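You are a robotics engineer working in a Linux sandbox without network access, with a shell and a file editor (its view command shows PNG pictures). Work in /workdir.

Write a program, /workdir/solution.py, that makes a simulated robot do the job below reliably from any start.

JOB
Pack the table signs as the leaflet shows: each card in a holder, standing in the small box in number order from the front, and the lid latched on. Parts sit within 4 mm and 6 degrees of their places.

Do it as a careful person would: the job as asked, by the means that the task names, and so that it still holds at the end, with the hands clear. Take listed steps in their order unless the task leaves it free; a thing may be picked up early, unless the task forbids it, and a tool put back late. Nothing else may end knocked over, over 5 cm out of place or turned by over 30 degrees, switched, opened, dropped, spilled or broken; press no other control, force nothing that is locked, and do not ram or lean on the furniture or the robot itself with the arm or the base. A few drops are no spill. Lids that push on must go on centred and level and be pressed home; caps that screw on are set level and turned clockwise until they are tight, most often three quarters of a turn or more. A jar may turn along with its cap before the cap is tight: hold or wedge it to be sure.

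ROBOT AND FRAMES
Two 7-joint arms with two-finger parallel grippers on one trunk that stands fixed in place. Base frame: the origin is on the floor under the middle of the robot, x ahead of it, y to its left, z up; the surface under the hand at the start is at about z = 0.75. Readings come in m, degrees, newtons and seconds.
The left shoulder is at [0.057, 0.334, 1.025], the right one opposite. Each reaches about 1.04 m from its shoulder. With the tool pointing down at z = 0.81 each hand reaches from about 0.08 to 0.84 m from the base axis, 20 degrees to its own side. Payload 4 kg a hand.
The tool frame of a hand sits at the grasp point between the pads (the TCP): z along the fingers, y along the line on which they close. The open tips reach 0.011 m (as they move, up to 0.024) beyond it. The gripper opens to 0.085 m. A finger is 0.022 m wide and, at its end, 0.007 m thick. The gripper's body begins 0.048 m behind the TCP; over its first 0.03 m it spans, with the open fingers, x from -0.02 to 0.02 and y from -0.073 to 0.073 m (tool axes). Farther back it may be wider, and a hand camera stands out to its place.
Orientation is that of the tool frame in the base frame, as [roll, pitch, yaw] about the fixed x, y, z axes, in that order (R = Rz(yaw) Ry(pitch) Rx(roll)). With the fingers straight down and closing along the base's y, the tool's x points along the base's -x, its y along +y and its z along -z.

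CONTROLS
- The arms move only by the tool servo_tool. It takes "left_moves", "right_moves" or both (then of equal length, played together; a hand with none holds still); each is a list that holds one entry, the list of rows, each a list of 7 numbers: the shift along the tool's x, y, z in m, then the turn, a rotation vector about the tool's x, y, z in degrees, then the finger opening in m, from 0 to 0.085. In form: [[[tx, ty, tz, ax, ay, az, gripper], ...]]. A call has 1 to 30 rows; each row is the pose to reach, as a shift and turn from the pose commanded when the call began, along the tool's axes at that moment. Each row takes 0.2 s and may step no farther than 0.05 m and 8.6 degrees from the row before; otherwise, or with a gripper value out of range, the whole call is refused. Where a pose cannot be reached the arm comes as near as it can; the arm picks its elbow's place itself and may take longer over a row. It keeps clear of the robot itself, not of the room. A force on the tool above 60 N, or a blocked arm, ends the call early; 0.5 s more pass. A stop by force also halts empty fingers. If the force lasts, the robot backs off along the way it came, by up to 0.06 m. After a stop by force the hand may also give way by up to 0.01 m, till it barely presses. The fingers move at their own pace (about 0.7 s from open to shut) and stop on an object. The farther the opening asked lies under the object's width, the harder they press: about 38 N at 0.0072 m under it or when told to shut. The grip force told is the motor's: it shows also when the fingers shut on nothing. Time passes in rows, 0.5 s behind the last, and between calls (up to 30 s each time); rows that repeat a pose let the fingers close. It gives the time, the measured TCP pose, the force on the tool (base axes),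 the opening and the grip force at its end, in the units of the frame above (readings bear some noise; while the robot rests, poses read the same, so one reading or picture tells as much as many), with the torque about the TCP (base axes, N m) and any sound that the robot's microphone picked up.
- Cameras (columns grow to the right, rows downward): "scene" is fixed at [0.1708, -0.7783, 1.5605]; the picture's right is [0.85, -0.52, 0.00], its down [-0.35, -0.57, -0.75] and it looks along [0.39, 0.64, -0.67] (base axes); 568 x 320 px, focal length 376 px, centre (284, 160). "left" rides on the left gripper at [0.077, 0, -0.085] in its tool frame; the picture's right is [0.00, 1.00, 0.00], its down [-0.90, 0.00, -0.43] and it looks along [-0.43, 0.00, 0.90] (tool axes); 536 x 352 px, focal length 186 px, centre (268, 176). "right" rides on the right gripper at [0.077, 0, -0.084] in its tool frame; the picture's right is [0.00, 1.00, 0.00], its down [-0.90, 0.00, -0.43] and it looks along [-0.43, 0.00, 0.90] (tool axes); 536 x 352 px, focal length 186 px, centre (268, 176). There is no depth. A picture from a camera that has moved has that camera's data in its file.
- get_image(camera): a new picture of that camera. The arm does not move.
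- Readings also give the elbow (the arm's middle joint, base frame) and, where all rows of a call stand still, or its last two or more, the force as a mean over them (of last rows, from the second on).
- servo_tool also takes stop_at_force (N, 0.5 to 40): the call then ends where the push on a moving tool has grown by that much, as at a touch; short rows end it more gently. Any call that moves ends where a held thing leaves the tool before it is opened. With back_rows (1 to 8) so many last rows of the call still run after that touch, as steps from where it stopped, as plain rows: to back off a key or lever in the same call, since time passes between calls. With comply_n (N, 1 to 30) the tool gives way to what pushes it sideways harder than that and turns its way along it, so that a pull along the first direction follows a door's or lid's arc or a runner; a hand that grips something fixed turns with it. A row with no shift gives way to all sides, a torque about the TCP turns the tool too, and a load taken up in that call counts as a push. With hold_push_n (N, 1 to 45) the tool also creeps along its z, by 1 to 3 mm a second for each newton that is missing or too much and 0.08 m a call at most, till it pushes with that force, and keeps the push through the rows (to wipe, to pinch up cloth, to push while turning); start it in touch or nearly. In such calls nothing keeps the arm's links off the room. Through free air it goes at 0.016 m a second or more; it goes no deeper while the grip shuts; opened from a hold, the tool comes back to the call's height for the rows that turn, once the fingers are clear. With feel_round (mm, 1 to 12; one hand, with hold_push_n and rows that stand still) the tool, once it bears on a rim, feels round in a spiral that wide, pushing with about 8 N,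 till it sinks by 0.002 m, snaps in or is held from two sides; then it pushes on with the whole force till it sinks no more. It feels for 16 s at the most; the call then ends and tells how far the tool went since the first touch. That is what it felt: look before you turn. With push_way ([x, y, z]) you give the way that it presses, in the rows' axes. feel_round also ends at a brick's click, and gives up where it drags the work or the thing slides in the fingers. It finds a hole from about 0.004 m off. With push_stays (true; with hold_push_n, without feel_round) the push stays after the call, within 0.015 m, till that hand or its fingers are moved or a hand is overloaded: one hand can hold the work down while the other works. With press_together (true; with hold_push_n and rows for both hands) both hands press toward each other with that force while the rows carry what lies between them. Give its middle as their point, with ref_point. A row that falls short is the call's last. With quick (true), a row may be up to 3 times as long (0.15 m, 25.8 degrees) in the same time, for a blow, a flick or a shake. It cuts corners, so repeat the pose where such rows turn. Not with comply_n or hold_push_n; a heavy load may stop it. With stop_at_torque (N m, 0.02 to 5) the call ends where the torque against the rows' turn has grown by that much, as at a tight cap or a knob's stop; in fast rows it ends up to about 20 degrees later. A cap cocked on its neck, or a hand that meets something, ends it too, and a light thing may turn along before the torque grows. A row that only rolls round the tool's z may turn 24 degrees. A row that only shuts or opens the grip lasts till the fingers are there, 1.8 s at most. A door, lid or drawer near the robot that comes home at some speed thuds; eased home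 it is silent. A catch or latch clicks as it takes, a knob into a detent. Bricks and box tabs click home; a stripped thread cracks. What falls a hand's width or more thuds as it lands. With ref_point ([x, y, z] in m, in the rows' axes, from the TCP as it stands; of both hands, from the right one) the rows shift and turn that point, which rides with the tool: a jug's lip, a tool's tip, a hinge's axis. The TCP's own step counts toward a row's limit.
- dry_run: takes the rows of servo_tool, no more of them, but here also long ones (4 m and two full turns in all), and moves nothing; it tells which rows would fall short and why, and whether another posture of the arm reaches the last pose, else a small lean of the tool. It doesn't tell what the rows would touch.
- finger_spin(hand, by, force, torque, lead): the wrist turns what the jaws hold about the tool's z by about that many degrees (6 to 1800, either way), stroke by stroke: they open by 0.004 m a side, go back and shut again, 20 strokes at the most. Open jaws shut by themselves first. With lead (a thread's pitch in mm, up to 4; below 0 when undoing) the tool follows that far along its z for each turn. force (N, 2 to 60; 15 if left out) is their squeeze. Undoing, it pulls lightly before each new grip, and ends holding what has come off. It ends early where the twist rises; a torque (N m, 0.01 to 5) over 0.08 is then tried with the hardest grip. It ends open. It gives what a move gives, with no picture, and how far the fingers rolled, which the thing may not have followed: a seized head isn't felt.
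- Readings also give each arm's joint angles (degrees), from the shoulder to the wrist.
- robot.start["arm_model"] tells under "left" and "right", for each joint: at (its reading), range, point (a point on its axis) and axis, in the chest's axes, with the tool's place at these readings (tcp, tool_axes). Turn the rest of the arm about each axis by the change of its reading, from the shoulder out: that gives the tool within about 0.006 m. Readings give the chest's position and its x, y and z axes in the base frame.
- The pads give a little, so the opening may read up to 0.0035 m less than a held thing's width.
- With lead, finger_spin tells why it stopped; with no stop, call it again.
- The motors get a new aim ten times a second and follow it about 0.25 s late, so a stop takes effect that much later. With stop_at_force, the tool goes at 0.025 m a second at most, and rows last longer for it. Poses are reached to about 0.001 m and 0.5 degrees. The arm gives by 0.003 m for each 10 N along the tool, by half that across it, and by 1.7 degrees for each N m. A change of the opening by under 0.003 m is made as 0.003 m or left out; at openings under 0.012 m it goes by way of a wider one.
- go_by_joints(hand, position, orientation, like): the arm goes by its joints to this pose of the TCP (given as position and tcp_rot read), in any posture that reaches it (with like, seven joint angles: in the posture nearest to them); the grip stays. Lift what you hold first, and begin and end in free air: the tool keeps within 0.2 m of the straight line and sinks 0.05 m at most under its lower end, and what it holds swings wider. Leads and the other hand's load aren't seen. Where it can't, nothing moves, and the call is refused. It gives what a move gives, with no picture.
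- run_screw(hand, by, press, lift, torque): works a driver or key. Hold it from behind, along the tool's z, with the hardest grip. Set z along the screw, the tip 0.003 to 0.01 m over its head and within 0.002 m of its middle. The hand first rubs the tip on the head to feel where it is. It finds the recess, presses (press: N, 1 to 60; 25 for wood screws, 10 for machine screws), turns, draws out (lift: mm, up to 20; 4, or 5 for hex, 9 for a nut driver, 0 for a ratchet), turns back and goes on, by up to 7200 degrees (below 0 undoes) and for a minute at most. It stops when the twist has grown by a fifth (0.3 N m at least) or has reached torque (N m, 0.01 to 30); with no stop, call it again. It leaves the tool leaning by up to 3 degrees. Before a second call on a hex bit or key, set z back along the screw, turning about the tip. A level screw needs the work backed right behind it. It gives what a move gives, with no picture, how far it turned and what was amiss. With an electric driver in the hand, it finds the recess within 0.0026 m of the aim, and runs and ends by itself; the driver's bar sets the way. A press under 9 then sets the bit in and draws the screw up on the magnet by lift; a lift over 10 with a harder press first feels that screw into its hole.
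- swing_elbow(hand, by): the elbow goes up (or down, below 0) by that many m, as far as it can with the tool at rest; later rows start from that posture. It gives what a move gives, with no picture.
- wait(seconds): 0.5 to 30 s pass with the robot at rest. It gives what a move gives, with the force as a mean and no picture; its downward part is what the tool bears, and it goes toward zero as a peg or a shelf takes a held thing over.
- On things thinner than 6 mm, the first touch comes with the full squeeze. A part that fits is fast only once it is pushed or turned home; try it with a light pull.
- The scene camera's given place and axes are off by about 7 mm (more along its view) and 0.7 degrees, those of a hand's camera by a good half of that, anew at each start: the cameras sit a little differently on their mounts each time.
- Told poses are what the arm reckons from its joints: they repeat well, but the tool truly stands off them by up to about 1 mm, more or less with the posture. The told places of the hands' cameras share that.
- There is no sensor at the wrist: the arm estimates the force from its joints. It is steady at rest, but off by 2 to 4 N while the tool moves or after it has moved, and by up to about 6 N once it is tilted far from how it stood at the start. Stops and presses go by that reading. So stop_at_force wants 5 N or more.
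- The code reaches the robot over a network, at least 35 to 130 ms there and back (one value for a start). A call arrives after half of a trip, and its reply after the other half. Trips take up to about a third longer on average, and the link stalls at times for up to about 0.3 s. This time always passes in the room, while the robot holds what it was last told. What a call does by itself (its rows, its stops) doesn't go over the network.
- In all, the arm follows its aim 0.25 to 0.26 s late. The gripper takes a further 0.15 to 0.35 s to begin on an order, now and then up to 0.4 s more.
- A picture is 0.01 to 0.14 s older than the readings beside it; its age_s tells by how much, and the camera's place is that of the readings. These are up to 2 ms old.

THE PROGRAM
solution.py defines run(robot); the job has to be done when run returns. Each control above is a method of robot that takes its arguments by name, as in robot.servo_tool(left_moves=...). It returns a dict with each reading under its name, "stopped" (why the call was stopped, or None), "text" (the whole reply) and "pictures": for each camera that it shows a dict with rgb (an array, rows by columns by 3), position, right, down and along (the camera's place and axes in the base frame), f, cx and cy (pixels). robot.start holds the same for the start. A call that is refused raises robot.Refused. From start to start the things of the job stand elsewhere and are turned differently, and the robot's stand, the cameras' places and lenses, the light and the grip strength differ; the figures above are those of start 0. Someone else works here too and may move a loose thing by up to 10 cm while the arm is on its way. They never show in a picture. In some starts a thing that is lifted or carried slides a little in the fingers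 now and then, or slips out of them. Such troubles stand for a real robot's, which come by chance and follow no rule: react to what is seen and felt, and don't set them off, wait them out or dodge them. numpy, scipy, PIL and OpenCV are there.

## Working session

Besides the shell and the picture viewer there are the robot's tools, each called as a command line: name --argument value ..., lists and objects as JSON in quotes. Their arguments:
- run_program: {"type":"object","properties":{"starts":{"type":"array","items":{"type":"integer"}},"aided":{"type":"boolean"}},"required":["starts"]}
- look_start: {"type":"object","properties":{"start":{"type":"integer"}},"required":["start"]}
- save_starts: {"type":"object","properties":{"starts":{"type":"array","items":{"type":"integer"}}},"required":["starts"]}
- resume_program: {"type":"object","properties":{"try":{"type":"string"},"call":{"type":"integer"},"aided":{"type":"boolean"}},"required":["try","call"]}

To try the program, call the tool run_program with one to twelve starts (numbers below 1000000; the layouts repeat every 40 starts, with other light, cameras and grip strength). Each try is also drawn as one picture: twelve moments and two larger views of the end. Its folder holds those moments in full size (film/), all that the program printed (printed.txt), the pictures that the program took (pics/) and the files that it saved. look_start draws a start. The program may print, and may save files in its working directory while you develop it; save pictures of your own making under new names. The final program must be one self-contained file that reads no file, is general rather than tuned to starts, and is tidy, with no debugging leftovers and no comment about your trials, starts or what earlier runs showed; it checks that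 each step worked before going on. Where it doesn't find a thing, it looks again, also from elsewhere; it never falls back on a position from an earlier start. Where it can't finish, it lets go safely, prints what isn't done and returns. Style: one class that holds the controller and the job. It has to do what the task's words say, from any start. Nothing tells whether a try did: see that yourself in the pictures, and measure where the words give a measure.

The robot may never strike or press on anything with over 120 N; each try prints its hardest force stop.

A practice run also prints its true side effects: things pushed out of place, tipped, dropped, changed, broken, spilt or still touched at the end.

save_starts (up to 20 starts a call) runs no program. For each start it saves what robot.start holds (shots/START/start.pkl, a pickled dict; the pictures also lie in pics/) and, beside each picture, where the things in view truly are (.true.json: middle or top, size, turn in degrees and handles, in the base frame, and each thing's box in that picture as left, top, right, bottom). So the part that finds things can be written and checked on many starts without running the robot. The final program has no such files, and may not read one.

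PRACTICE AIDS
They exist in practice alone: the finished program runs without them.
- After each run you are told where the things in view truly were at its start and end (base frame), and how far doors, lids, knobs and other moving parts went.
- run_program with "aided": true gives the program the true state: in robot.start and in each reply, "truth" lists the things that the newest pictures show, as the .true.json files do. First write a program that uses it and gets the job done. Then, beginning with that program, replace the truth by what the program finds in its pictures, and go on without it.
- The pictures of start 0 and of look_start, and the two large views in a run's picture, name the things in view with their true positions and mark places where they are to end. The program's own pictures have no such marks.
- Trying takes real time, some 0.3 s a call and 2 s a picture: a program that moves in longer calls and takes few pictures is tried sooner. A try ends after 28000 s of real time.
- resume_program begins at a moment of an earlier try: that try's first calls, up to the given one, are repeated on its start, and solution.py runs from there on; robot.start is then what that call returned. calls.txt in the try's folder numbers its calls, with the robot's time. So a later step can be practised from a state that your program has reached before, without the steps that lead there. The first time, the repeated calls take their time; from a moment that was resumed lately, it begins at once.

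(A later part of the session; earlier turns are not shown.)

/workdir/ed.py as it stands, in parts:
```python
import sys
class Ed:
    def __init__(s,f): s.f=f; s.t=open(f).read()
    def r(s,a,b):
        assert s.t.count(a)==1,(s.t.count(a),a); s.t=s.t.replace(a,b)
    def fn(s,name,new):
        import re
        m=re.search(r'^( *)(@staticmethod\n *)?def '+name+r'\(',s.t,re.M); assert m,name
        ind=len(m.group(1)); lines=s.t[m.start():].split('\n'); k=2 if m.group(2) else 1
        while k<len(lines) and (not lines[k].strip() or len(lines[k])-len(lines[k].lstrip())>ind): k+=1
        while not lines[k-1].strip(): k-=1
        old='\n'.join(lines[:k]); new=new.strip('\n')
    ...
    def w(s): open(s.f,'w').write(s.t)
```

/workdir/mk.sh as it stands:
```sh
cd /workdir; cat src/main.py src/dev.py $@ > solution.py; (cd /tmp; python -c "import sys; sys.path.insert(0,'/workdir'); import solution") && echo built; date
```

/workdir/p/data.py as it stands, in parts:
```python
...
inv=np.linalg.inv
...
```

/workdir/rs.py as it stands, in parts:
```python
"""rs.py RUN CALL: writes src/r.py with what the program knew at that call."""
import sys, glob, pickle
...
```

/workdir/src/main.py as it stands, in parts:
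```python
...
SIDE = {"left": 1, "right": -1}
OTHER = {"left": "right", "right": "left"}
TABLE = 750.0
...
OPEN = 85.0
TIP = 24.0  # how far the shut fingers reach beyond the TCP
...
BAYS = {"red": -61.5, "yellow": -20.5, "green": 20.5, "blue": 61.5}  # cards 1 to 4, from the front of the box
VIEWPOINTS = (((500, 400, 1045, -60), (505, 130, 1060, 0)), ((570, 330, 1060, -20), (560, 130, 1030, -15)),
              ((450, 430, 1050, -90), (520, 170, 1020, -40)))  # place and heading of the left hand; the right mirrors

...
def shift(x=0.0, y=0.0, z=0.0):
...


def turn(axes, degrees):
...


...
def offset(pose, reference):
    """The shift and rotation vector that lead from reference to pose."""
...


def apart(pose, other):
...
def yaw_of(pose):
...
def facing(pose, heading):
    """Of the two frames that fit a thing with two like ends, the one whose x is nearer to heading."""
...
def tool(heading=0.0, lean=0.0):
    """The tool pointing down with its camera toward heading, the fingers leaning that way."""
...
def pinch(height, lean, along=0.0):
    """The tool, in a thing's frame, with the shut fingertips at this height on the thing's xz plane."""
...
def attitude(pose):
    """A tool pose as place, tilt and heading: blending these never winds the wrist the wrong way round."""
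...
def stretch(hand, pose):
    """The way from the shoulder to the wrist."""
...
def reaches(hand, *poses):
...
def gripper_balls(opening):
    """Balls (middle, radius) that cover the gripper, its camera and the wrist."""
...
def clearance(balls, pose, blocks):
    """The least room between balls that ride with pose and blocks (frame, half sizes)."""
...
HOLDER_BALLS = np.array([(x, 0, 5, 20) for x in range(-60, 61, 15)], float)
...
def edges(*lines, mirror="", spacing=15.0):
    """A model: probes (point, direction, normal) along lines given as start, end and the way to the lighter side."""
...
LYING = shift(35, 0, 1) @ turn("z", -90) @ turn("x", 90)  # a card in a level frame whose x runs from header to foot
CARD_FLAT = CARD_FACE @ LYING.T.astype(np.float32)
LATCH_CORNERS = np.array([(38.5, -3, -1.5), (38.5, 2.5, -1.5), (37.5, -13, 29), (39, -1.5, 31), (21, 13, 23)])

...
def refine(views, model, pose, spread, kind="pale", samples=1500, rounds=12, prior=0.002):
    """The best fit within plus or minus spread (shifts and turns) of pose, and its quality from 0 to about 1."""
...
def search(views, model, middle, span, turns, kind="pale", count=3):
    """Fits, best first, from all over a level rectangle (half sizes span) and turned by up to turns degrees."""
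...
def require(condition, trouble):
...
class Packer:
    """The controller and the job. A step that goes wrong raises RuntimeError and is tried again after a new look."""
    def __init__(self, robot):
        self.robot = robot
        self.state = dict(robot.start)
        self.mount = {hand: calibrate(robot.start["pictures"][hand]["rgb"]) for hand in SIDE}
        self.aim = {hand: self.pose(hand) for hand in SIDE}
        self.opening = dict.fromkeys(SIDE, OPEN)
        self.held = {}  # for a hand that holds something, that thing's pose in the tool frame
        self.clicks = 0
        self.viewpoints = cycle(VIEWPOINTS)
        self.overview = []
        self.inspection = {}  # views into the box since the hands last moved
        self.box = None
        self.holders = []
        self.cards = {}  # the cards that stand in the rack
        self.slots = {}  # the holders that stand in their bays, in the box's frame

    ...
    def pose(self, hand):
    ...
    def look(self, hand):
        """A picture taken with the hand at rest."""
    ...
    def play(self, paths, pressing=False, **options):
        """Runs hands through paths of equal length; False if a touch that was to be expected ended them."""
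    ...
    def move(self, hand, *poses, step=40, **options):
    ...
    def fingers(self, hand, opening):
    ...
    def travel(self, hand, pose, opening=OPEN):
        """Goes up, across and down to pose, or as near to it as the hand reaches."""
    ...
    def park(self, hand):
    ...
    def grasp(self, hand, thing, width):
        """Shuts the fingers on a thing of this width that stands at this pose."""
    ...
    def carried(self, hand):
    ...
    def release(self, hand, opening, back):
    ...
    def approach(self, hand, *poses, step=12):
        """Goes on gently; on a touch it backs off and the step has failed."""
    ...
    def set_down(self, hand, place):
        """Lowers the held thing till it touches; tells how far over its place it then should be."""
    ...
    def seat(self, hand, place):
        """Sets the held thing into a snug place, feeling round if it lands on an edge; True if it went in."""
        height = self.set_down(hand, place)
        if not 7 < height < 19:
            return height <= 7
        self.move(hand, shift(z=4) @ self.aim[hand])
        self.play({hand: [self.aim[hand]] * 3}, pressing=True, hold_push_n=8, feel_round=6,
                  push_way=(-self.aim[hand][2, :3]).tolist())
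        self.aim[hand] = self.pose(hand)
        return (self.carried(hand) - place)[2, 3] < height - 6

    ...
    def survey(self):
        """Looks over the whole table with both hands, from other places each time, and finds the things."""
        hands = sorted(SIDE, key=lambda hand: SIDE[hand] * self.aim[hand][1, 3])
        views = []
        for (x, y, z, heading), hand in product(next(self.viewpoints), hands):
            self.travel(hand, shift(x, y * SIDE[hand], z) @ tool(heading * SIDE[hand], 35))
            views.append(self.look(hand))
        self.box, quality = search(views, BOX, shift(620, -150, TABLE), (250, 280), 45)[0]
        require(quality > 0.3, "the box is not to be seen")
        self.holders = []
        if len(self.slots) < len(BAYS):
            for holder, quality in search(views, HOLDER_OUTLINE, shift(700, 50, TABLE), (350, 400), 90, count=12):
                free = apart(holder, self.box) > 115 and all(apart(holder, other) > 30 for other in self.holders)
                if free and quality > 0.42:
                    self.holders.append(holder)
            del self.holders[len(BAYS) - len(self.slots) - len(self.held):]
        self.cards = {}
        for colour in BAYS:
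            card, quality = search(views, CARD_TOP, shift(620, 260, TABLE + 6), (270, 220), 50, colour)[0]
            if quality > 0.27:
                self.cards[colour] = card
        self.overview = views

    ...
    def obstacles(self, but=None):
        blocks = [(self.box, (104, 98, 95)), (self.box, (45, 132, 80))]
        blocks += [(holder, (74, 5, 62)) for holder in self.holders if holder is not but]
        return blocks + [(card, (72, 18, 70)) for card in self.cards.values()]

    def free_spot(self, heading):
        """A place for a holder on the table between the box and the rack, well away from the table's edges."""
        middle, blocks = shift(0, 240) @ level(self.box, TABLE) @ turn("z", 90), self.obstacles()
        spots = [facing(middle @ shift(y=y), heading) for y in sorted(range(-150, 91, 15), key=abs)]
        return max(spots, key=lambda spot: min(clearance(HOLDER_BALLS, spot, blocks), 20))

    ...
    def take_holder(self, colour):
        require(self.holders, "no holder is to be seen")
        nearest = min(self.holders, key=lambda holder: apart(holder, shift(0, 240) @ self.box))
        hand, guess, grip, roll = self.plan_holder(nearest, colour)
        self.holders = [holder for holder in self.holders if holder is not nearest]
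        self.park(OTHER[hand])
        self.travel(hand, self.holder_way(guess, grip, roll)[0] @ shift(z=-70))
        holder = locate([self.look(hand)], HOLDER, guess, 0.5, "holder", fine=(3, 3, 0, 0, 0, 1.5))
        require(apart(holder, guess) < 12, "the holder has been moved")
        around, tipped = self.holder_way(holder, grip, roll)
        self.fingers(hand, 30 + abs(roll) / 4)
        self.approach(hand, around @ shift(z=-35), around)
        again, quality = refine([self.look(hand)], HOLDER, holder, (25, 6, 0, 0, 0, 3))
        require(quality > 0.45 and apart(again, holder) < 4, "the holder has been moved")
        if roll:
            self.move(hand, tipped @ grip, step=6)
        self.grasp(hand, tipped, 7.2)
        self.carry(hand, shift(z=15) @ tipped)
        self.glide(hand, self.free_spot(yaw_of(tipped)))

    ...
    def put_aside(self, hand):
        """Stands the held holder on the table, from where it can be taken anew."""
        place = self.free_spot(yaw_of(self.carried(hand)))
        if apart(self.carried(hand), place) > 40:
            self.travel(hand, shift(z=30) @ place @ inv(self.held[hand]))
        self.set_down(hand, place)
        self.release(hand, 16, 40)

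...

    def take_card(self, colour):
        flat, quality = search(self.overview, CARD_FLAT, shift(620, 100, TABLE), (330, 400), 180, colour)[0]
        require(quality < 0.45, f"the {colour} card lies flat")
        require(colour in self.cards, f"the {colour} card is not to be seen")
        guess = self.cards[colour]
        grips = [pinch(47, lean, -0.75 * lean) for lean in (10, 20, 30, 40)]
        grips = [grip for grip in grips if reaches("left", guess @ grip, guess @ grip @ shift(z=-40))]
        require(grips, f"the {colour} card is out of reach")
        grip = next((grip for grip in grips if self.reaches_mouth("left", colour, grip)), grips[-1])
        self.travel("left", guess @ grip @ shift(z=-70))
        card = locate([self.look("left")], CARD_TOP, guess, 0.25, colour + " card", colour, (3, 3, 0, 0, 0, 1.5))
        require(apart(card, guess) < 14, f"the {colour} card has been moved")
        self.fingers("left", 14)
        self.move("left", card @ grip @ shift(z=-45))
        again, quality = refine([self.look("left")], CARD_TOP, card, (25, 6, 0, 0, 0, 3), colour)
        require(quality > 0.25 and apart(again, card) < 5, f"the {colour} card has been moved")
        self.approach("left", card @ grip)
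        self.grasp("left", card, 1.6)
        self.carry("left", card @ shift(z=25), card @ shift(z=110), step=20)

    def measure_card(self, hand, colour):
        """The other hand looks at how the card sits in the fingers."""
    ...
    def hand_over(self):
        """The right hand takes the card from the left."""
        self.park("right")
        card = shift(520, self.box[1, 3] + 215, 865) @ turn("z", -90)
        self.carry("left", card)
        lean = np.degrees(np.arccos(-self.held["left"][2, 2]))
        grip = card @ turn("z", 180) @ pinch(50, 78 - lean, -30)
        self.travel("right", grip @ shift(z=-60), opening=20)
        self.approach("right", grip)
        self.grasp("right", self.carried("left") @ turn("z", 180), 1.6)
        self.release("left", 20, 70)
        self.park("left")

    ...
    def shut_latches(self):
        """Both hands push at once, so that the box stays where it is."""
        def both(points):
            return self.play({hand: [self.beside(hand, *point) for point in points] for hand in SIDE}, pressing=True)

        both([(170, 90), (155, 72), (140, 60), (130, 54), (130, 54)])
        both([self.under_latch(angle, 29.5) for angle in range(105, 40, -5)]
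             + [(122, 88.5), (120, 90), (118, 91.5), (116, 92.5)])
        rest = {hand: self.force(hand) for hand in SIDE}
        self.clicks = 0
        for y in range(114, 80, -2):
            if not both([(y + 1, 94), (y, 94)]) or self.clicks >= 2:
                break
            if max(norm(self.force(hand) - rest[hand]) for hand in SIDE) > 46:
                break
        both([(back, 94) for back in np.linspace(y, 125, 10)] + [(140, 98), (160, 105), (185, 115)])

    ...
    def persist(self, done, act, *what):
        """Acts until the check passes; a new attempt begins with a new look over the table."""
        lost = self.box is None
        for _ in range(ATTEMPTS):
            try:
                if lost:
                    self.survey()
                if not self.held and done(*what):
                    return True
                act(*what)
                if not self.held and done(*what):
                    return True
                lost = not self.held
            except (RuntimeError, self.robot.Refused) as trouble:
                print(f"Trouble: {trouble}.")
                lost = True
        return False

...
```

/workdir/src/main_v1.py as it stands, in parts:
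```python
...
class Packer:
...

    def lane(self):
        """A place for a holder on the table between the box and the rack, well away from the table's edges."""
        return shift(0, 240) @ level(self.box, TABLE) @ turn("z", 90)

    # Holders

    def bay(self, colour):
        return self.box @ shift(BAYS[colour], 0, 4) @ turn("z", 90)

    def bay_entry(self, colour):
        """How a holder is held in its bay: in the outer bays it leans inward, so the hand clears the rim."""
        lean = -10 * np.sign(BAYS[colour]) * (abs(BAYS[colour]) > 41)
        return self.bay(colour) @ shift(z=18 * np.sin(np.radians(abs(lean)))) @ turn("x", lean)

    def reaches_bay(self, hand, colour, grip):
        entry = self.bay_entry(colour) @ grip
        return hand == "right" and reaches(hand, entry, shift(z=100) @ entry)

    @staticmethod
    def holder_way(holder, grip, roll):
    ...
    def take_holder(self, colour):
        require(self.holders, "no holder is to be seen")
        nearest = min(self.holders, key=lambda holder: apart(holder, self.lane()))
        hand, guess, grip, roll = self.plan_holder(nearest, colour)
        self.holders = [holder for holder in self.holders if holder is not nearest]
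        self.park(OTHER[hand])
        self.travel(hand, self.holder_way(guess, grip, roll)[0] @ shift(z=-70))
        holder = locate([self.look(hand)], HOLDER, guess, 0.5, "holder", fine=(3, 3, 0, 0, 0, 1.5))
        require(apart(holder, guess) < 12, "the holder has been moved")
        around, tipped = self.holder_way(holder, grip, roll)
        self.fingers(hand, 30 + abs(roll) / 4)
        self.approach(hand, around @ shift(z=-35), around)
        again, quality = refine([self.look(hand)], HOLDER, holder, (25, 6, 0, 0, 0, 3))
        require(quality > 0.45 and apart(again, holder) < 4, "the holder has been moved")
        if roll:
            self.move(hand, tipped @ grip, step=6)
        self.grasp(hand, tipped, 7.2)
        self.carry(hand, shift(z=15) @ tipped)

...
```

```bash
cd /workdir; python - <<'E'
from ed import Ed
e=Ed('src/main.py')
e.r('''VIEWPOINTS = (((500, 400, 1045, -60), (505, 130, 1060, 0)), ((570, 330, 1060, -20), (560, 130, 1030, -15)),
              ((450, 430, 1050, -90), (520, 170, 1020, -40)))  # place and heading of the left hand; the right mirrors''',
'''VIEWPOINTS = (  # place, heading and lean of the left hand; the right one mirrors them
    ((505, 350, 1060, 0, 22), (505, 130, 1060, 0, 35)), ((570, 330, 1050, -20, 30), (540, 130, 1020, -15, 25)),
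    ((500, 400, 1045, -60, 35), (520, 170, 1020, -40, 35)))''')
e.r('''        for (x, y, z, heading), hand in product(next(self.viewpoints), hands):
            self.travel(hand, shift(x, y * SIDE[hand], z) @ tool(heading * SIDE[hand], 35))''','''        for (x, y, z, heading, lean), hand in product(next(self.viewpoints), hands):
            self.travel(hand, shift(x, y * SIDE[hand], z) @ tool(heading * SIDE[hand], lean))''')
e.r('''        self.holders = []
        if len(self.slots)''','''        self.edge, quality = refine(views, EDGE, shift(450, 0, TABLE), (170, 0, 0, 0, 0, 3), "bright", samples=4000)
        require(quality > 0.4, "the table's edge is not to be seen")
        self.holders = []
        if len(self.slots)''')
e.r('''        self.box = None
''','''        self.box = None
        self.edge = None  # the table's front edge, x pointing onto the table
''')
e.r('''LATCH_CORNERS =''','''EDGE = edges((0, 0, 0, 0, 300, 0, 1, 0, 0), mirror="y", spacing=8)
LATCH_CORNERS =''')
e.r('''        blocks = [(self.box, (104, 98, 95)), (self.box, (45, 132, 80))]
''','''        blocks = [(self.box, (104, 98, 95)), (self.box, (45, 132, 80))]
''')
e.fn('free_spot','''    def lane(self):
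        """The middle of the free strip of table between the box and the rack."""
        left = min([card[1, 3] - 35 for card in self.cards.values()] + [self.box[1, 3] + 350])
        return shift(self.edge[0, 3] + 160, (self.box[1, 3] + 130 + left) / 2, TABLE)

    def free_spot(self, hand):
        """A place in the lane where the hand can stand its holder, and from where the right hand can take it."""
        grip, blocks, lane = inv(self.held[hand]), self.obstacles(), self.lane()
        heading = yaw_of(self.carried(hand))

        def cost(spot):
            room = min(clearance(HOLDER_BALLS, spot, blocks), clearance(gripper_balls(16), spot @ grip, blocks))
            far = max(0, norm(stretch("right", spot @ tool(90, 20))) - 660)
            return (1000 * (not reaches(hand, spot @ grip, shift(z=40) @ spot @ grip))
                    + 20 * max(0, 20 - room) + 2 * far + apart(spot, lane))

        return min((facing(lane @ shift(x, y) @ turn("z", yaw_of(self.box) + 90), heading)
                    for x, y in product(range(-105, 91, 15), range(-30, 31, 15))), key=cost)
''')
e.r("apart(holder, shift(0, 240) @ self.box))","apart(holder, self.lane()))")
e.r("self.free_spot(yaw_of(tipped))","self.free_spot(hand)")
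e.r("self.free_spot(yaw_of(self.carried(hand)))","self.free_spot(hand)")
e.r('''        self.set_down(hand, place)
        self.release(hand, 16, 40)''','''        require(self.set_down(hand, place) < 28, "something lies where the holder was to stand")
        self.release(hand, 16, 40)''')
e.r('guess, 0.5, "holder"','guess, 0.4, "holder"')
e.r('require(quality > 0.45 and apart(again, holder) < 4, "the holder has been moved")','require(quality > 0.4 and apart(again, holder) < 4, "the holder has been moved")')
e.r('''    def take_card(self, colour):
        flat, quality = search(self.overview, CARD_FLAT, shift(620, 100, TABLE), (330, 400), 180, colour)[0]
        require(quality < 0.45, f"the {colour} card lies flat")
''','''    def see_flat(self, hand, colour, guess):
        self.travel(hand, shift(*guess[:2, 3], 900) @ tool(-45 * SIDE[hand], 20))
        flat, quality = search([self.look(hand)], CARD_FLAT, shift(*guess[:2, 3], TABLE), (80, 80), 180, colour)[0]
        require(quality > 0.45, f"the {colour} card is not where it was seen")
        return flat

    def rub(self, hand, opening, poses):
        """Presses the fingertips on a flat card at the first pose and takes it along through the others."""
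        self.park(OTHER[hand])
        self.travel(hand, shift(z=35) @ poses[0], opening)
        self.move(hand, shift(z=-10) @ poses[0], step=5, stop_at_force=6)
        rise = self.aim[hand][2, 3] - poses[0][2, 3]
        require(rise < 8, f"something is in the way of the {hand} hand")
        down = (-self.aim[hand][2, :3]).tolist()
        self.play({hand: [self.aim[hand]] * 3}, pressing=True, hold_push_n=10, push_way=down)
        self.aim[hand] = self.pose(hand)
        rise = self.aim[hand][2, 3] - poses[0][2, 3]
        self.move(hand, *(shift(z=rise) @ pose for pose in poses[1:]), step=15, pressing=True, hold_push_n=10,
                  push_way=down)
        self.aim[hand] = self.pose(hand)
        self.move(hand, shift(z=25) @ self.aim[hand], step=15)

    def drag_card(self, flat, goal, beyond=0):
        """Slides a flat card to goal's place, pressing on it so far beyond its middle."""
        blocks, plans = self.obstacles(), []
        for hand, heading, lean in product(SIDE, (-90, -45, 0), (0, 20, 35)):
            press = tool(heading * SIDE[hand], lean) @ shift(z=-TIP)
            ends = [shift(place[0, 3] + beyond, place[1, 3], TABLE + 2 + lean / 6) @ press for place in (flat, goal)]
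            if reaches(hand, *ends):
                room = min(clearance(gripper_balls(0), end, blocks) for end in ends)
                plans.append((max(0, 15 - room) + 0.1 * lean, hand, ends))
        require(plans, "no hand can get at the flat card")
        _, hand, ends = min(plans, key=lambda plan: plan[0])
        self.rub(hand, 0, ends)
        return hand

    def turn_card(self, flat, twist):
        """A flat card turns with two fingertips only while it slides, so they go round in small circles."""
        hand = min(SIDE, key=lambda hand: abs(norm(stretch(hand, flat @ tool())) - 500))
        press = facing(flat, -20 * SIDE[hand] - twist / 2) @ shift(z=12.5) @ tool()
        laps = np.ceil(abs(twist) / 22)
        self.rub(hand, OPEN, [shift(18 * np.cos(2 * np.pi * laps * share) - 18, 18 * np.sin(2 * np.pi * laps * share))
                              @ press @ turn("z", -twist * share) for share in np.linspace(0, 1, int(8 * laps) + 1)])
        return hand

    @staticmethod
    def edge_grip(hand, card):
        """The tool round the near end of a flat card's header, rolled up so that the hand clears the table."""
        return card @ shift(-48, 0, 59) @ turn("x", 30 * SIDE[hand] * np.sign(card[2, 1] * -SIDE[hand])) @ pinch(-10, 0)

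    def plan_edge(self, flat):
        """The hand, and where a flat card has to lie for it with one end over the table's edge."""
        blocks, plans = self.obstacles() + [(self.edge @ shift(300, 0, -50), (300, 900, 50))], []
        for hand, y, skew in product(SIDE, range(-90, 91, 15), range(-15, 16, 5)):
            goal = self.edge @ shift(15, self.lane()[1, 3] + y) @ turn("z", skew - 90 * SIDE[hand])
            around = self.edge_grip(hand, facing(goal @ LYING, 0))
            if reaches(hand, around, around @ shift(z=-45)):
                room = clearance(gripper_balls(34), around, blocks)
                twist = abs(offset(goal, flat)[5])
                plans.append((30 * max(0, 6 - room) + 0.3 * abs(y) + abs(skew) + 0.5 * twist, hand, goal))
        require(plans, "no hand can get at the table's edge")
        return min(plans, key=lambda plan: plan[0])[1:]

    def take_flat_card(self, colour, flat):
        """Slides a fallen card part way over the table's edge and takes it there by its faces."""
        taker, goal = self.plan_edge(flat)
        hand = "left" if flat[1, 3] > 0 else "right"
        self.park(OTHER[hand])
        for _ in range(10):
            flat = self.see_flat(hand, colour, flat)
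            twist = offset(goal, flat)[5]
            if abs(twist) > 12 and apart(flat, self.lane()) > 35:
                hand, flat = self.drag_card(flat, self.lane()), self.lane()
            elif abs(twist) > 12:
                hand = self.turn_card(flat, np.clip(1.15 * twist, -66, 66))
            elif apart(flat, goal) > 15 or abs(flat[0, 3] - goal[0, 3]) > 4:
                hand, flat = self.drag_card(flat, goal, 35), goal
            else:
                break
        else:
            raise RuntimeError(f"the {colour} card does not get to the table's edge")
        self.park(OTHER[taker])
        card = facing(flat @ LYING, 0)
        around = self.edge_grip(taker, card)
        self.travel(taker, around @ shift(z=-45), opening=34)
        self.approach(taker, around)
        self.fingers(taker, 0)
        self.move(taker, shift(z=50) @ around, step=10)
        self.grasp(taker, self.pose(taker) @ inv(pinch(48, 0, -48)), 1.6)

    def take_card(self, colour):
        flat, quality = search(self.overview, CARD_FLAT, shift(620, 100, TABLE), (330, 400), 180, colour)[0]
        if quality > 0.45:
            self.cards.pop(colour, None)
            return self.take_flat_card(colour, flat)
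''')
e.r('''        lean = np.degrees(np.arccos(-self.held["left"][2, 2]))
        grip = card @ turn("z", 180) @ pinch(50, 78 - lean, -30)''','''        grip = card @ turn("z", 180) @ pinch(50, 38, -30)''')
e.r('''        both([(back, 94) for back in np.linspace(y, 125, 10)] + [(140, 98), (160, 105), (185, 115)])''',
'''        self.play({hand: [shift(*self.box[:2, 1] * SIDE[hand] * back) @ self.aim[hand] for back in range(4, 41, 4)]
                   for hand in SIDE}, pressing=True)''')
e.w()
e=Ed('src/dev.py')
e.r('''    def take_card(self, colour):
        try: super().take_card(colour)
        except RuntimeError as e:
            if "lies flat" in str(e): print(e, "call", self.calls); raise KeyboardInterrupt
            raise
''','''    def see_flat(self, hand, colour, guess):
        flat = super().see_flat(hand, colour, guess)
        print("  flat", hand, flat[:2, 3], round(yaw_of(flat)), "call", self.calls, "picture", self.count)
        return flat
    def plan_edge(self, flat):
        hand, goal = super().plan_edge(flat)
        print("  edge", self.edge[0, 3].round(), "lane", self.lane()[:2, 3], hand, goal[:2, 3], round(yaw_of(goal)))
        return hand, goal
''')
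e.w()
E
cat > p/e1.py <<'E'
from h import *
P=Packer.__new__(Packer)
P.edge=shift(450,0,750); P.box=shift(609,-194,750)@turn('z',9); P.holders=[]; P.cards={}
for yaw in (80,-100):
    flat=shift(636,110,750)@turn('z',yaw)
    hand,goal=P.plan_edge(flat); a=P.edge_grip(hand,facing(goal@LYING,0))
    print(hand,goal[:3,3],yaw_of(goal),'tool',a[:3,3],a[:3,2].round(2),a[:3,0].round(2),attitude(a),norm(stretch(hand,a)),'card y',facing(goal@LYING,0)[:3,1])
    b=gripper_balls(34); print([round(clearance(x[None],a,[(P.edge @ shift(300, 0, -50), (300, 900, 50))])) for x in b])
E
cd p; python e1.py
```

```text
right [465.  46. 750.] 85.0 tool [414.   14.2 758. ] [ 0.1  0.9 -0.5] [ 1.  -0.1  0. ] [414.   14.2 758.   60.   -0.   -5. ] 357.63387991501327 card y [0. 0. 1.]
[24, 24, 23, 25, 78, 34, 32, 40, 68, 94, 118, 29, 49, 63, 78, 78, 34, 84, 40, 68, 94, 118]
left [465.  46. 750.] -89.99999999999999 tool [417.   82.1 758. ] [ 0.  -0.9 -0.5] [1. 0. 0.] [417.   82.1 758.  -60.   -0.    0. ] 374.773873923172 card y [ 0.  0. -1.]
[28, 47, 61, 76, 70, 34, 84, 34, 61, 87, 111, 21, 17, 15, 15, 70, 34, 32, 34, 61, 87, 111]
```

```bash
cd /workdir; python - <<'E'
from ed import Ed
e=Ed('src/main.py')
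e.r('def edge_grip(hand, card)','def edge_grip(card)')
e.r('turn("x", 30 * SIDE[hand] * np.sign(card[2, 1] * -SIDE[hand]))','turn("x", -30 * card[2, 1])')
e.r('self.edge_grip(hand, facing','self.edge_grip(facing')
e.r('self.edge_grip(taker, card)','self.edge_grip(card)')
e.w()
E
cat > src/x3.py <<'E'
class X(Dev):
    def steps(self):
        return [s for s in super().steps() if "card is not in its holder" in s[0] and s[-1] in ONLY]
E
echo 'ONLY=("blue",)' >> src/r.py; sh mk.sh src/r.py src/x3.py
```

```text
built
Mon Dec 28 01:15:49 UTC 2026
```

resume_program --try "035_start87" --call 199 --aided true

```text
start 87: the program crashed; ended at 327 s after 8 calls; force stops 0; side effects: none; picture: runs/041_start87/film.png
truly, at the start (base frame, m): small clear box middle [0.609, -0.194, 0.797], turned -81.0 degrees; lid with the black handle middle [0.636, -0.47, 0.769], turned -72.0 degrees; acrylic sign holder middle [0.516, 0.041, 0.781], turned -84.0 degrees; red table card middle [0.663, 0.236, 0.791], turned -7.0 degrees; acrylic sign holder middle [0.598, 0.03, 0.781], turned -88.0 degrees; yellow table card middle [0.656, 0.176, 0.791], turned -7.0 degrees; acrylic sign holder middle [0.68, 0.047, 0.781], turned -86.0 degrees; green table card middle [0.667, 0.266, 0.791], turned -7.0 degrees; acrylic sign holder middle [0.824, -0.002, 0.781], turned -88.0 degrees; blue table card middle [0.659, 0.202, 0.791], turned -7.0 degrees; card rack middle [0.661, 0.219, 0.76], turned -7.0 degrees; marker pack middle [0.565, 0.335, 0.759], turned -3.0 degrees; left latch of the small box middle [0.59, -0.082, 0.81], turned to 158.0 degrees (shut 0.0, open 158.0); red timer middle [0.715, 0.335, 0.759], turned -95.0 degrees; right latch of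 the small box middle [0.627, -0.306, 0.81], turned to 158.0 degrees (shut 0.0, open 158.0); brown kit box inner wall middle [0.64, 0.431, 0.751], turned to -0.0 degrees (shut 90.0, open 0.0)
truly, at the end (base frame, m): small clear box middle [0.609, -0.194, 0.797], turned -81.0 degrees; lid with the black handle middle [0.636, -0.47, 0.769], turned -72.0 degrees; acrylic sign holder middle [0.589, -0.197, 0.785], turned -80.0 degrees; red table card middle [0.548, -0.204, 0.793], turned -81.0 degrees; acrylic sign holder middle [0.669, -0.184, 0.785], turned -81.0 degrees; yellow table card middle [0.589, -0.196, 0.793], turned -80.0 degrees; acrylic sign holder middle [0.548, -0.204, 0.785], turned -81.0 degrees; green table card middle [0.629, -0.191, 0.793], turned -81.0 degrees; acrylic sign holder middle [0.629, -0.191, 0.785], turned -81.0 degrees; blue table card middle [0.636, 0.11, 0.751], turned -10.0 degrees; brown kit box left front ear middle [0.517, 0.491, 0.751], turned to -0.0 degrees (shut 90.0, open 0.0); brown kit box left side middle [0.517, 0.613, 0.751], turned to 0.0 degrees (shut 90.0, open 0.0); marker pack middle [0.565, 0.335, 0.759], turned -3.0 degrees; brown kit box front wall middle [0.64, 0.49, 0.751], turned to -0.0 degrees (shut 90.0, open 0.0); brown kit box wall top middle [0.64, 0.46, 0.751], turned to -0.0 degrees (shut 90.0, open 0.0); right latch of the small box middle [0.627, -0.306, 0.81], turned to 157.8 degrees (shut 0.0, open 158.0)
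truly, parts that move: left latch of the small box turns from 0 (shut) to 158 (open) degrees: 158 at the start, 157.8 to 158 on the way, 157.8 at the end; right latch of the small box turns from 0 (shut) to 158 (open) degrees: 158 at the start, 157.8 to 158 on the way, 157.8 at the end; brown kit box inner wall turns from 90 (shut) to 0 (open) degrees: -0 at the start, -0 to -0 on the way, -0 at the end; brown kit box left front ear turns from 90 (shut) to 0 (open) degrees: -0 at the start, -0 to -0 on the way, -0 at the end; brown kit box left side turns from 90 (shut) to 0 (open) degrees: 0 at the start, 0 to 0 on the way, 0 at the end; brown kit box wall top turns from 90 (shut) to 0 (open) degrees: -0 at the start, -0 to -0 on the way, -0 at the end; brown kit box front wall turns from 90 (shut) to 0 (open) degrees: -0 at the start, -0 to -0 on the way, -0 at the end
Traceback (most recent call last):
  File "solution.py", line 1071, in run
    try: d.run()
         ~~~~~^^
  File "solution.py", line 972, in run
    if not self.persist(*step):
           ~~~~~~~~~~~~^^^^^^^
  File "solution.py", line 949, in persist
    act(*what)
    ~~~^^^^^^^
  File "solution.py", line 820, in insert_card
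    self.take_card(colour)
    ~~~~~~~~~~~~~~^^^^^^^^
  File "solution.py", line 773, in take_card
    flat, quality = search(self.overview, CARD_FLAT, shift(620, 100, TABLE), (330, 400), 180, colour)[0]
                    ~~~~~~^^^^^^^^^^^^^^^^^^^^^^^^^^^^^^^^^^^^^^^^^^^^^^^^^^^^^^^^^^^^^^^^^^^^^^^^^^^
  File "solution.py", line 277, in search
    marks = np.concatenate([score(views, mixed[:probes], middle @ nudges(part), kind, 1.6) for part in parts])
                            ~~~~~^^^^^^^^^^^^^^^^^^^^^^^^^^^^^^^^^^^^^^^^^^^^^^^^^^^^^^^^^
  File "solution.py", line 250, in score
    return np.concatenate([sum(responses(view, model, part, kind, blur)[0].mean(1) for view in views)
           ~~~~~~~~~~~~~~^^^^^^^^^^^^^^^^^^^^^^^^^^^^^^^^^^^^^^^^^^^^^^^^^^^^^^^^^^^^^^^^^^^^^^^^^^^^
ValueError: zero-dimensional arrays cannot be concatenated
```

```bash
cd /workdir; sed -i 's/lost = self.box is None/lost = not self.overview/' src/main.py; sh mk.sh src/r.py src/x3.py
```

```text
built
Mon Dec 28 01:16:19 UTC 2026
```

resume_program --try "035_start87" --call 199 --aided true

```text
start 87: the program ran to its end; ended at 425 s after 59 calls; force stops 0; side effects: none; picture: runs/042_start87/film.png
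truly, at the start (base frame, m): small clear box middle [0.609, -0.194, 0.797], turned -81.0 degrees; lid with the black handle middle [0.636, -0.47, 0.769], turned -72.0 degrees; acrylic sign holder middle [0.516, 0.041, 0.781], turned -84.0 degrees; red table card middle [0.663, 0.236, 0.791], turned -7.0 degrees; acrylic sign holder middle [0.598, 0.03, 0.781], turned -88.0 degrees; yellow table card middle [0.656, 0.176, 0.791], turned -7.0 degrees; acrylic sign holder middle [0.68, 0.047, 0.781], turned -86.0 degrees; green table card middle [0.667, 0.266, 0.791], turned -7.0 degrees; acrylic sign holder middle [0.824, -0.002, 0.781], turned -88.0 degrees; blue table card middle [0.659, 0.202, 0.791], turned -7.0 degrees; card rack middle [0.661, 0.219, 0.76], turned -7.0 degrees; marker pack middle [0.565, 0.335, 0.759], turned -3.0 degrees; left latch of the small box middle [0.59, -0.082, 0.81], turned to 158.0 degrees (shut 0.0, open 158.0); red timer middle [0.715, 0.335, 0.759], turned -95.0 degrees; right latch of the small box middle [0.627, -0.306, 0.81], turned to 158.0 degrees (shut 0.0, open 158.0); brown kit box inner wall middle [0.64, 0.431, 0.751], turned to -0.0 degrees (shut 90.0, open 0.0)
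truly, at the end (base frame, m): small clear box middle [0.609, -0.194, 0.797], turned -81.0 degrees; lid with the black handle middle [0.636, -0.47, 0.769], turned -72.0 degrees; acrylic sign holder middle [0.589, -0.197, 0.785], turned -80.0 degrees; red table card middle [0.548, -0.204, 0.793], turned -81.0 degrees; acrylic sign holder middle [0.669, -0.186, 0.785], turned -81.0 degrees; yellow table card middle [0.589, -0.196, 0.793], turned -80.0 degrees; acrylic sign holder middle [0.548, -0.204, 0.785], turned -81.0 degrees; green table card middle [0.629, -0.192, 0.793], turned -81.0 degrees; acrylic sign holder middle [0.63, -0.191, 0.785], turned -81.0 degrees; blue table card middle [0.669, -0.186, 0.793], turned 99.0 degrees; brown kit box left front ear middle [0.517, 0.491, 0.751], turned to -0.0 degrees (shut 90.0, open 0.0); brown kit box left side middle [0.517, 0.613, 0.751], turned to 0.0 degrees (shut 90.0, open 0.0); marker pack middle [0.565, 0.335, 0.759], turned -3.0 degrees; brown kit box front wall middle [0.64, 0.49, 0.751], turned to -0.0 degrees (shut 90.0, open 0.0); brown kit box wall top middle [0.64, 0.46, 0.751], turned to -0.0 degrees (shut 90.0, open 0.0); right latch of the small box middle [0.627, -0.306, 0.81], turned to 157.8 degrees (shut 0.0, open 158.0)
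truly, parts that move: left latch of the small box turns from 0 (shut) to 158 (open) degrees: 158 at the start, 157.8 to 158 on the way, 157.8 at the end; right latch of the small box turns from 0 (shut) to 158 (open) degrees: 158 at the start, 157.8 to 158 on the way, 157.8 at the end; brown kit box inner wall turns from 90 (shut) to 0 (open) degrees: -0 at the start, -0 to -0 on the way, -0 at the end; brown kit box left front ear turns from 90 (shut) to 0 (open) degrees: -0 at the start, -0 to -0 on the way, -0 at the end; brown kit box left side turns from 90 (shut) to 0 (open) degrees: 0 at the start, 0 to 0 on the way, 0 at the end; brown kit box wall top turns from 90 (shut) to 0 (open) degrees: -0 at the start, -0 to -0 on the way, -0 at the end; brown kit box front wall turns from 90 (shut) to 0 (open) degrees: -0 at the start, -0 to -0 on the way, -0 at the end
  (call 201, picture 0)
  edge 451.0 lane [610.9  45.6] right [465.9  45.6] 85
  flat left [636.9 109.3] 80 call 217 picture 7
  MISS rub left [-0.3  3.4  5.7 -0.7 -0.2  0.1] [504.2  46.1 800.1   0.5   0.  -89.9] [ 25.  46. -13.  88.  12.  47.  48.] call 223
  flat left [478.7  49.2] 79 call 226 picture 8
  MISS rub left [-0.6  4.   5.9 -0.7 -0.1  0.1] [504.7  45.4 800.1   0.6  -0.2 -90.3] [ 25.  46. -13.  88.  13.  47.  48.] call 232
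  flat left [469.   45.7] 79 call 235 picture 9
The signs are packed and the lid is latched.
t 424.8 calls 258 pictures 14
```

```bash
cd /workdir; cat > src/x4.py <<'E'
class X(Dev):
    def drop(self, x, y, yaw, roll):
        hand, = self.held
        pose = facing(shift(x, y, TABLE + 12) @ turn("z", yaw), -30 * SIDE[hand]) @ turn("x", roll)
        self.park(OTHER[hand])
        self.travel(hand, pose @ inv(self.held[hand]))
        self.release(hand, 30, 50)
    def run(self):
        for spot in SPOTS + [None]:
            for _ in range(3):
                try:
                    self.survey()
                    t0 = self.state["time_s"]
                    self.take_card(COLOUR)
                    hand, = self.held
                    before = self.held[hand]
                    self.measure_card(hand, COLOUR)
                    print("GOT", hand, offset(self.held[hand], before), round(self.state["time_s"] - t0))
                    break
                except RuntimeError as e: print("TROUBLE", e, self.calls)
            if spot and self.held: self.drop(*spot)
E
python rs.py 035_start87 199; echo 'COLOUR="blue"; SPOTS=[(620,60,90,25),(600,60,90,-25),(700,50,40,25),(560,20,-45,25),(740,60,0,-25)]' >> src/r.py; sh mk.sh src/r.py src/x4.py
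```

```text
card_seated 198 ['blue', 'red', 'yellow', 'green'] []
built
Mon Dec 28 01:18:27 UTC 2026
```

resume_program --try "035_start87" --call 199 --aided true

```text
start 87: the program ran to its end; ended at 1208 s after 473 calls; force stops 0; side effects: sign card is still touched; picture: runs/043_start87/film.png
truly, at the start (base frame, m): small clear box middle [0.609, -0.194, 0.797], turned -81.0 degrees; lid with the black handle middle [0.636, -0.47, 0.769], turned -72.0 degrees; acrylic sign holder middle [0.516, 0.041, 0.781], turned -84.0 degrees; red table card middle [0.663, 0.236, 0.791], turned -7.0 degrees; acrylic sign holder middle [0.598, 0.03, 0.781], turned -88.0 degrees; yellow table card middle [0.656, 0.176, 0.791], turned -7.0 degrees; acrylic sign holder middle [0.68, 0.047, 0.781], turned -86.0 degrees; green table card middle [0.667, 0.266, 0.791], turned -7.0 degrees; acrylic sign holder middle [0.824, -0.002, 0.781], turned -88.0 degrees; blue table card middle [0.659, 0.202, 0.791], turned -7.0 degrees; card rack middle [0.661, 0.219, 0.76], turned -7.0 degrees; marker pack middle [0.565, 0.335, 0.759], turned -3.0 degrees; left latch of the small box middle [0.59, -0.082, 0.81], turned to 158.0 degrees (shut 0.0, open 158.0); red timer middle [0.715, 0.335, 0.759], turned -95.0 degrees; right latch of the small box middle [0.627, -0.306, 0.81], turned to 158.0 degrees (shut 0.0, open 158.0); brown kit box inner wall middle [0.64, 0.431, 0.751], turned to -0.0 degrees (shut 90.0, open 0.0)
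truly, at the end (base frame, m): small clear box middle [0.613, -0.199, 0.797], turned -79.0 degrees; lid with the black handle middle [0.636, -0.47, 0.769], turned -72.0 degrees; acrylic sign holder middle [0.593, -0.202, 0.785], turned -79.0 degrees; red table card middle [0.553, -0.212, 0.793], turned -79.0 degrees; acrylic sign holder middle [0.673, -0.187, 0.785], turned -79.0 degrees; yellow table card middle [0.593, -0.202, 0.793], turned -79.0 degrees; acrylic sign holder middle [0.553, -0.211, 0.785], turned -79.0 degrees; green table card middle [0.633, -0.196, 0.793], turned -79.0 degrees; acrylic sign holder middle [0.633, -0.195, 0.785], turned -79.0 degrees; blue table card middle [0.615, 0.017, 0.898], turned 165.0 degrees; left latch of the small box middle [0.591, -0.088, 0.81], turned to 157.8 degrees (shut 0.0, open 158.0); right latch of the small box middle [0.635, -0.311, 0.81], turned to 157.6 degrees (shut 0.0, open 158.0); card rack middle [0.662, 0.229, 0.76], turned -7.0 degrees; marker pack middle [0.565, 0.335, 0.759], turned -3.0 degrees; red timer middle [0.715, 0.335, 0.759], turned -95.0 degrees; table sign leaflet middle [0.859, -0.39, 0.895], turned -90.0 degrees
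truly, parts that move: left latch of the small box turns from 0 (shut) to 158 (open) degrees: 158 at the start, 157.7 to 158 on the way, 157.8 at the end; right latch of the small box turns from 0 (shut) to 158 (open) degrees: 158 at the start, 157.6 to 158 on the way, 157.6 at the end; brown kit box inner wall turns from 90 (shut) to 0 (open) degrees: -0 at the start, -0 to -0 on the way, -0 at the end; brown kit box left front ear turns from 90 (shut) to 0 (open) degrees: -0 at the start, -0 to -0 on the way, -0 at the end; brown kit box left side turns from 90 (shut) to 0 (open) degrees: 0 at the start, 0 to 0 on the way, 0 at the end; brown kit box wall top turns from 90 (shut) to 0 (open) degrees: -0 at the start, -0 to -0 on the way, -0 at the end; brown kit box front wall turns from 90 (shut) to 0 (open) degrees: -0 at the start, -0 to -0 on the way, -0 at the end
 87 call 514 picture 47
  MISS take_flat_card right [ 2.3 -9.7 -6.4 -3.3  2.2 -4.9] [417.1 -26.9 780.5  60.   -0.   -2.9] [ -18.   61.  -34.  126. -106.   28.  108.] call 517
  MISS approach right [ -1.1 -10.6  -5.6  -2.5   1.3  -4.8] [417.1 -26.9 780.5  60.   -0.   -2.9] [ -19.   63.  -37.  126. -104.   26.  107.] call 520
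TROUBLE something is in the way of the right hand 520
  (call 520, picture 47)
  MISS survey right [-0.6  1.9  2.7  0.5 -0.1  0.1] [ 570. -330. 1050.   -0.  -30.   20.] [-21.  12. -15. 101. -16.  42.  37.] call 523
  edge 451.0 lane [610.9  45.8] right [465.9  45.8] 85
  flat left [468.7  45.8] 87 call 533 picture 52
  MISS take_flat_card right [ 1.1 -9.4 -5.5 -3.4  2.2 -4.3] [416.8 -26.6 780.5  60.   -0.   -3. ] [ -14.   59.  -30.  126. -106.   32.  106.] call 537
TROUBLE something is in the way of the right hand 540
  (call 540, picture 52)
  edge 451.0 lane [610.8  40.7] right [465.9  40.7] 85
  flat left [468.6  45.6] 87 call 552 picture 57
GOT right [ 2.7 -0.  -2.5  0.  -1.2  0. ] 38
  (call 568, picture 58)
  edge 450.0 lane [610.5  41.2] right [465.5  41.2] 85
  flat right [534.6  -3.1] 44 call 580 picture 63
  MISS rub left [-2.7 -0.4  6.2 -0.1 -0.3 -0.1] [609.9  38.3 799.9  -0.   -0.3 -90. ] [ 20.  58. -18.  63.  17.  62.  52.] call 587
  flat left [599.1  32.8] 44 call 590 picture 64
  MISS rub left [ 3.3  0.6  5.2  0.   0.  -0. ] [598.3  30.3 786.5   0.3   0.3  91.3] [  40.   57.   24.   67.  -23.   60. -105.] call 596
  flat left [600.3  32.4] 80 call 599 picture 65
  MISS rub left [-0.7  4.8  6.3 -0.8 -0.2  0.1] [504.7  40.8 800.2   0.7  -0.  -90.2] [ 23.  47. -17.  88.  17.  48.  44.] call 605
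  flat left [476.3  39.6] 80 call 608 picture 66
  MISS rub left [-0.9  3.5  4.4 -0.6 -0.2  0.2] [504.2  40.5 800.    0.5  -0.2 -89.7] [ 23.  47. -18.  88.  17.  48.  43.] call 614
  flat left [468.   40.5] 80 call 617 picture 67
GOT right [ 2.4  0.  -3.5  0.  -1.   0. ] 110
  (call 632, picture 68)
  edge 451.0 lane [611.   40.6] left [466.   40.6] -90
  flat left [643.6  12.5] -89 call 644 picture 73
  MISS rub left [-3.3  2.2  5.9 -0.3 -0.6  0.1] [504.7  40.1 800.1   0.4  -0.6 -44.9] [ 27.  46. -11.  88.  11.  47.   3.] call 651
  flat left [480.4  38.1] -88 call 654 picture 74
  MISS rub left [-0.9  3.8  5.9 -0.6 -0.2  0. ] [504.3  39.9 800.1   0.4  -0.1 -90.1] [ 21.  48. -21.  87.  21.  49.  41.] call 660
  flat left [468.8  40.2] -88 call 663 picture 75
GOT left [ 1.3  0.  -1.9  0.  -0.9  0. ] 63
t 1207.9 calls 672 pictures 76
```

```bash
cd /workdir; grep -v "MISS rub" runs/043_start87/printed.txt | head -60 | cut -c1-170; sed -n '/^51[2-9] \|^53[5-9] \|^55[4-9] /p' runs/043_start87/joints.txt
```

```text
  (call 199, picture 0)
  edge 451.0 lane [610.8  46.1] right [465.8  46.1] 80
  flat left [636.7 109.4] 80 call 210 picture 5
  flat left [484.2  50. ] 79 call 220 picture 6
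  flat left [472.9  45.8] 79 call 229 picture 7
  flat left [467.  46.] 79 call 239 picture 8
GOT right [-2.8  0.  -2.5  0.  -0.7  0. ] 84
  (call 254, picture 9)
  edge 451.0 lane [610.9  45.6] left [466.   45.6] -90
  flat left [579.6  20.5] 179 call 266 picture 14
  flat left [608.7  41.2] 179 call 275 picture 15
  flat left [608.7  37. ] -128 call 284 picture 16
  flat left [621.8  30.5] -95 call 293 picture 17
  flat left [473.1  45.1] -94 call 302 picture 18
  flat left [430.9  48.2] -94 call 311 picture 19
  flat left [489.9  45. ] -94 call 321 picture 20
  flat left [470.2  44.5] -94 call 331 picture 21
  flat left [468.9  44.9] -94 call 340 picture 22
GOT left [ 2.1  0.  -0.5  0.  -1.7 -0. ] 160
  (call 354, picture 23)
  edge 451.0 lane [610.5  46. ] left [465.5  46. ] -90
  flat left [617.3  68.4] -178 call 366 picture 28
  flat left [620.7  69. ] -128 call 376 picture 29
  flat left [603.6  65.6] -95 call 386 picture 30
  flat left [492.7  45.7] -95 call 395 picture 31
  flat left [470.5  45.6] -95 call 404 picture 32
  flat left [467.4  45. ] -95 call 414 picture 33
GOT left [ 3.1 -0.  -2.2 -0.  -1.6 -0. ] 120
  (call 427, picture 34)
  edge 451.0 lane [610.7  46. ] right [465.7  46. ] 85
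  flat left [623.3  82.8] 129 call 439 picture 39
  flat left [613.5  50.1] 129 call 449 picture 40
  flat left [579.3  46.2] 88 call 458 picture 41
  flat left [516.1  43.1] 88 call 467 picture 42
  flat left [472.1  45.3] 87 call 476 picture 43
  flat left [472.9  46.6] 88 call 485 picture 44
  flat left [436.6  48.3] 87 call 494 picture 45
  flat left [486.8  43.2] 87 call 504 picture 46
  flat left [468.9  45.6] 87 call 514 picture 47
  MISS take_flat_card right [ 2.3 -9.7 -6.4 -3.3  2.2 -4.9] [417.1 -26.9 780.5  60.   -0.   -2.9] [ -18.   61.  -34.  126. -106.   28.  108.] call 517
  MISS approach right [ -1.1 -10.6  -5.6  -2.5   1.3  -4.8] [417.1 -26.9 780.5  60.   -0.   -2.9] [ -19.   63.  -37.  126. -104.   26.  107.] call 520
TROUBLE something is in the way of the right hand 520
  (call 520, picture 47)
  MISS survey right [-0.6  1.9  2.7  0.5 -0.1  0.1] [ 570. -330. 1050.   -0.  -30.   20.] [-21.  12. -15. 101. -16.  42.  37.] call 523
  edge 451.0 lane [610.9  45.8] right [465.9  45.8] 85
  flat left [468.7  45.8] 87 call 533 picture 52
  MISS take_flat_card right [ 1.1 -9.4 -5.5 -3.4  2.2 -4.3] [416.8 -26.6 780.5  60.   -0.   -3. ] [ -14.   59.  -30.  126. -106.   32.  106.] call 537
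TROUBLE something is in the way of the right hand 540
  (call 540, picture 52)
  edge 451.0 lane [610.8  40.7] right [465.9  40.7] 85
  flat left [468.6  45.6] 87 call 552 picture 57
GOT right [ 2.7 -0.  -2.5  0.  -1.2  0. ] 38
  (call 568, picture 58)
  edge 450.0 lane [610.5  41.2] right [465.5  41.2] 85
  flat right [534.6  -3.1] 44 call 580 picture 63
  flat left [599.1  32.8] 44 call 590 picture 64
  flat left [600.3  32.4] 80 call 599 picture 65
  flat left [476.3  39.6] 80 call 608 picture 66
  flat left [468.   40.5] 80 call 617 picture 67
GOT right [ 2.4  0.  -3.5  0.  -1.   0. ] 110
512 see_flat [ 14  40 -33  81  23  65  40] [-35  13  -7 100  -8  62  61]
513 see_flat [ 16  25 -22 111  13  26   0] [-35  13  -7 100  -8  62  61]
514 see_flat
515 park [-44  14 -18 100  -5  62  59] [-35  13  -7 100  -8  62  61]
516 take_flat_card [-44  14 -18 100  -5  62  59] [ -18   61  -34  126 -106   28  108]
517 take_flat_card [-44  14 -18 100  -5  62  59] [ -18   61  -34  126 -106   28  108]
518 approach [-44  14 -18 100  -5  62  59] [ -16   61  -33  126 -108   29  109]
519 approach [-44  14 -18 100  -5  62  59] [ -19   63  -37  126 -104   26  107]
535 park [-51  15 -27 100  -2  62  56] [-31  12  -2 100  -9  62  63]
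536 take_flat_card [-51  15 -27 100  -2  62  56] [ -14   59  -30  126 -106   32  106]
537 take_flat_card [-51  15 -27 100  -2  62  56] [ -14   59  -30  126 -106   32  106]
538 approach [-51  15 -27 100  -2  62  56] [ -13   59  -29  127 -109   33  109]
539 approach [-51  15 -27 100  -2  62  56] [ -16   61  -32  126 -104   30  104]
554 park [-37  13 -10 100  -7  62  61] [-33  13  -4 100  -8  63  62]
555 take_flat_card [-37  13 -10 100  -7  62  61] [ -16   63  -31  124 -101   32  102]
556 take_flat_card [-37  13 -10 100  -7  62  61] [-17  64 -31 124 -97  32  98]
557 approach [-37  13 -10 100  -7  62  61] [ -11   68  -32  121 -107   32  104]
558 take_flat_card [-37  13 -10 100  -7  62  61] [ -12   68  -32  121 -106   33  105]
559 take_flat_card [-37  13 -10 100  -7  62  61] [ -13   61  -35  123 -104   30   97]
```

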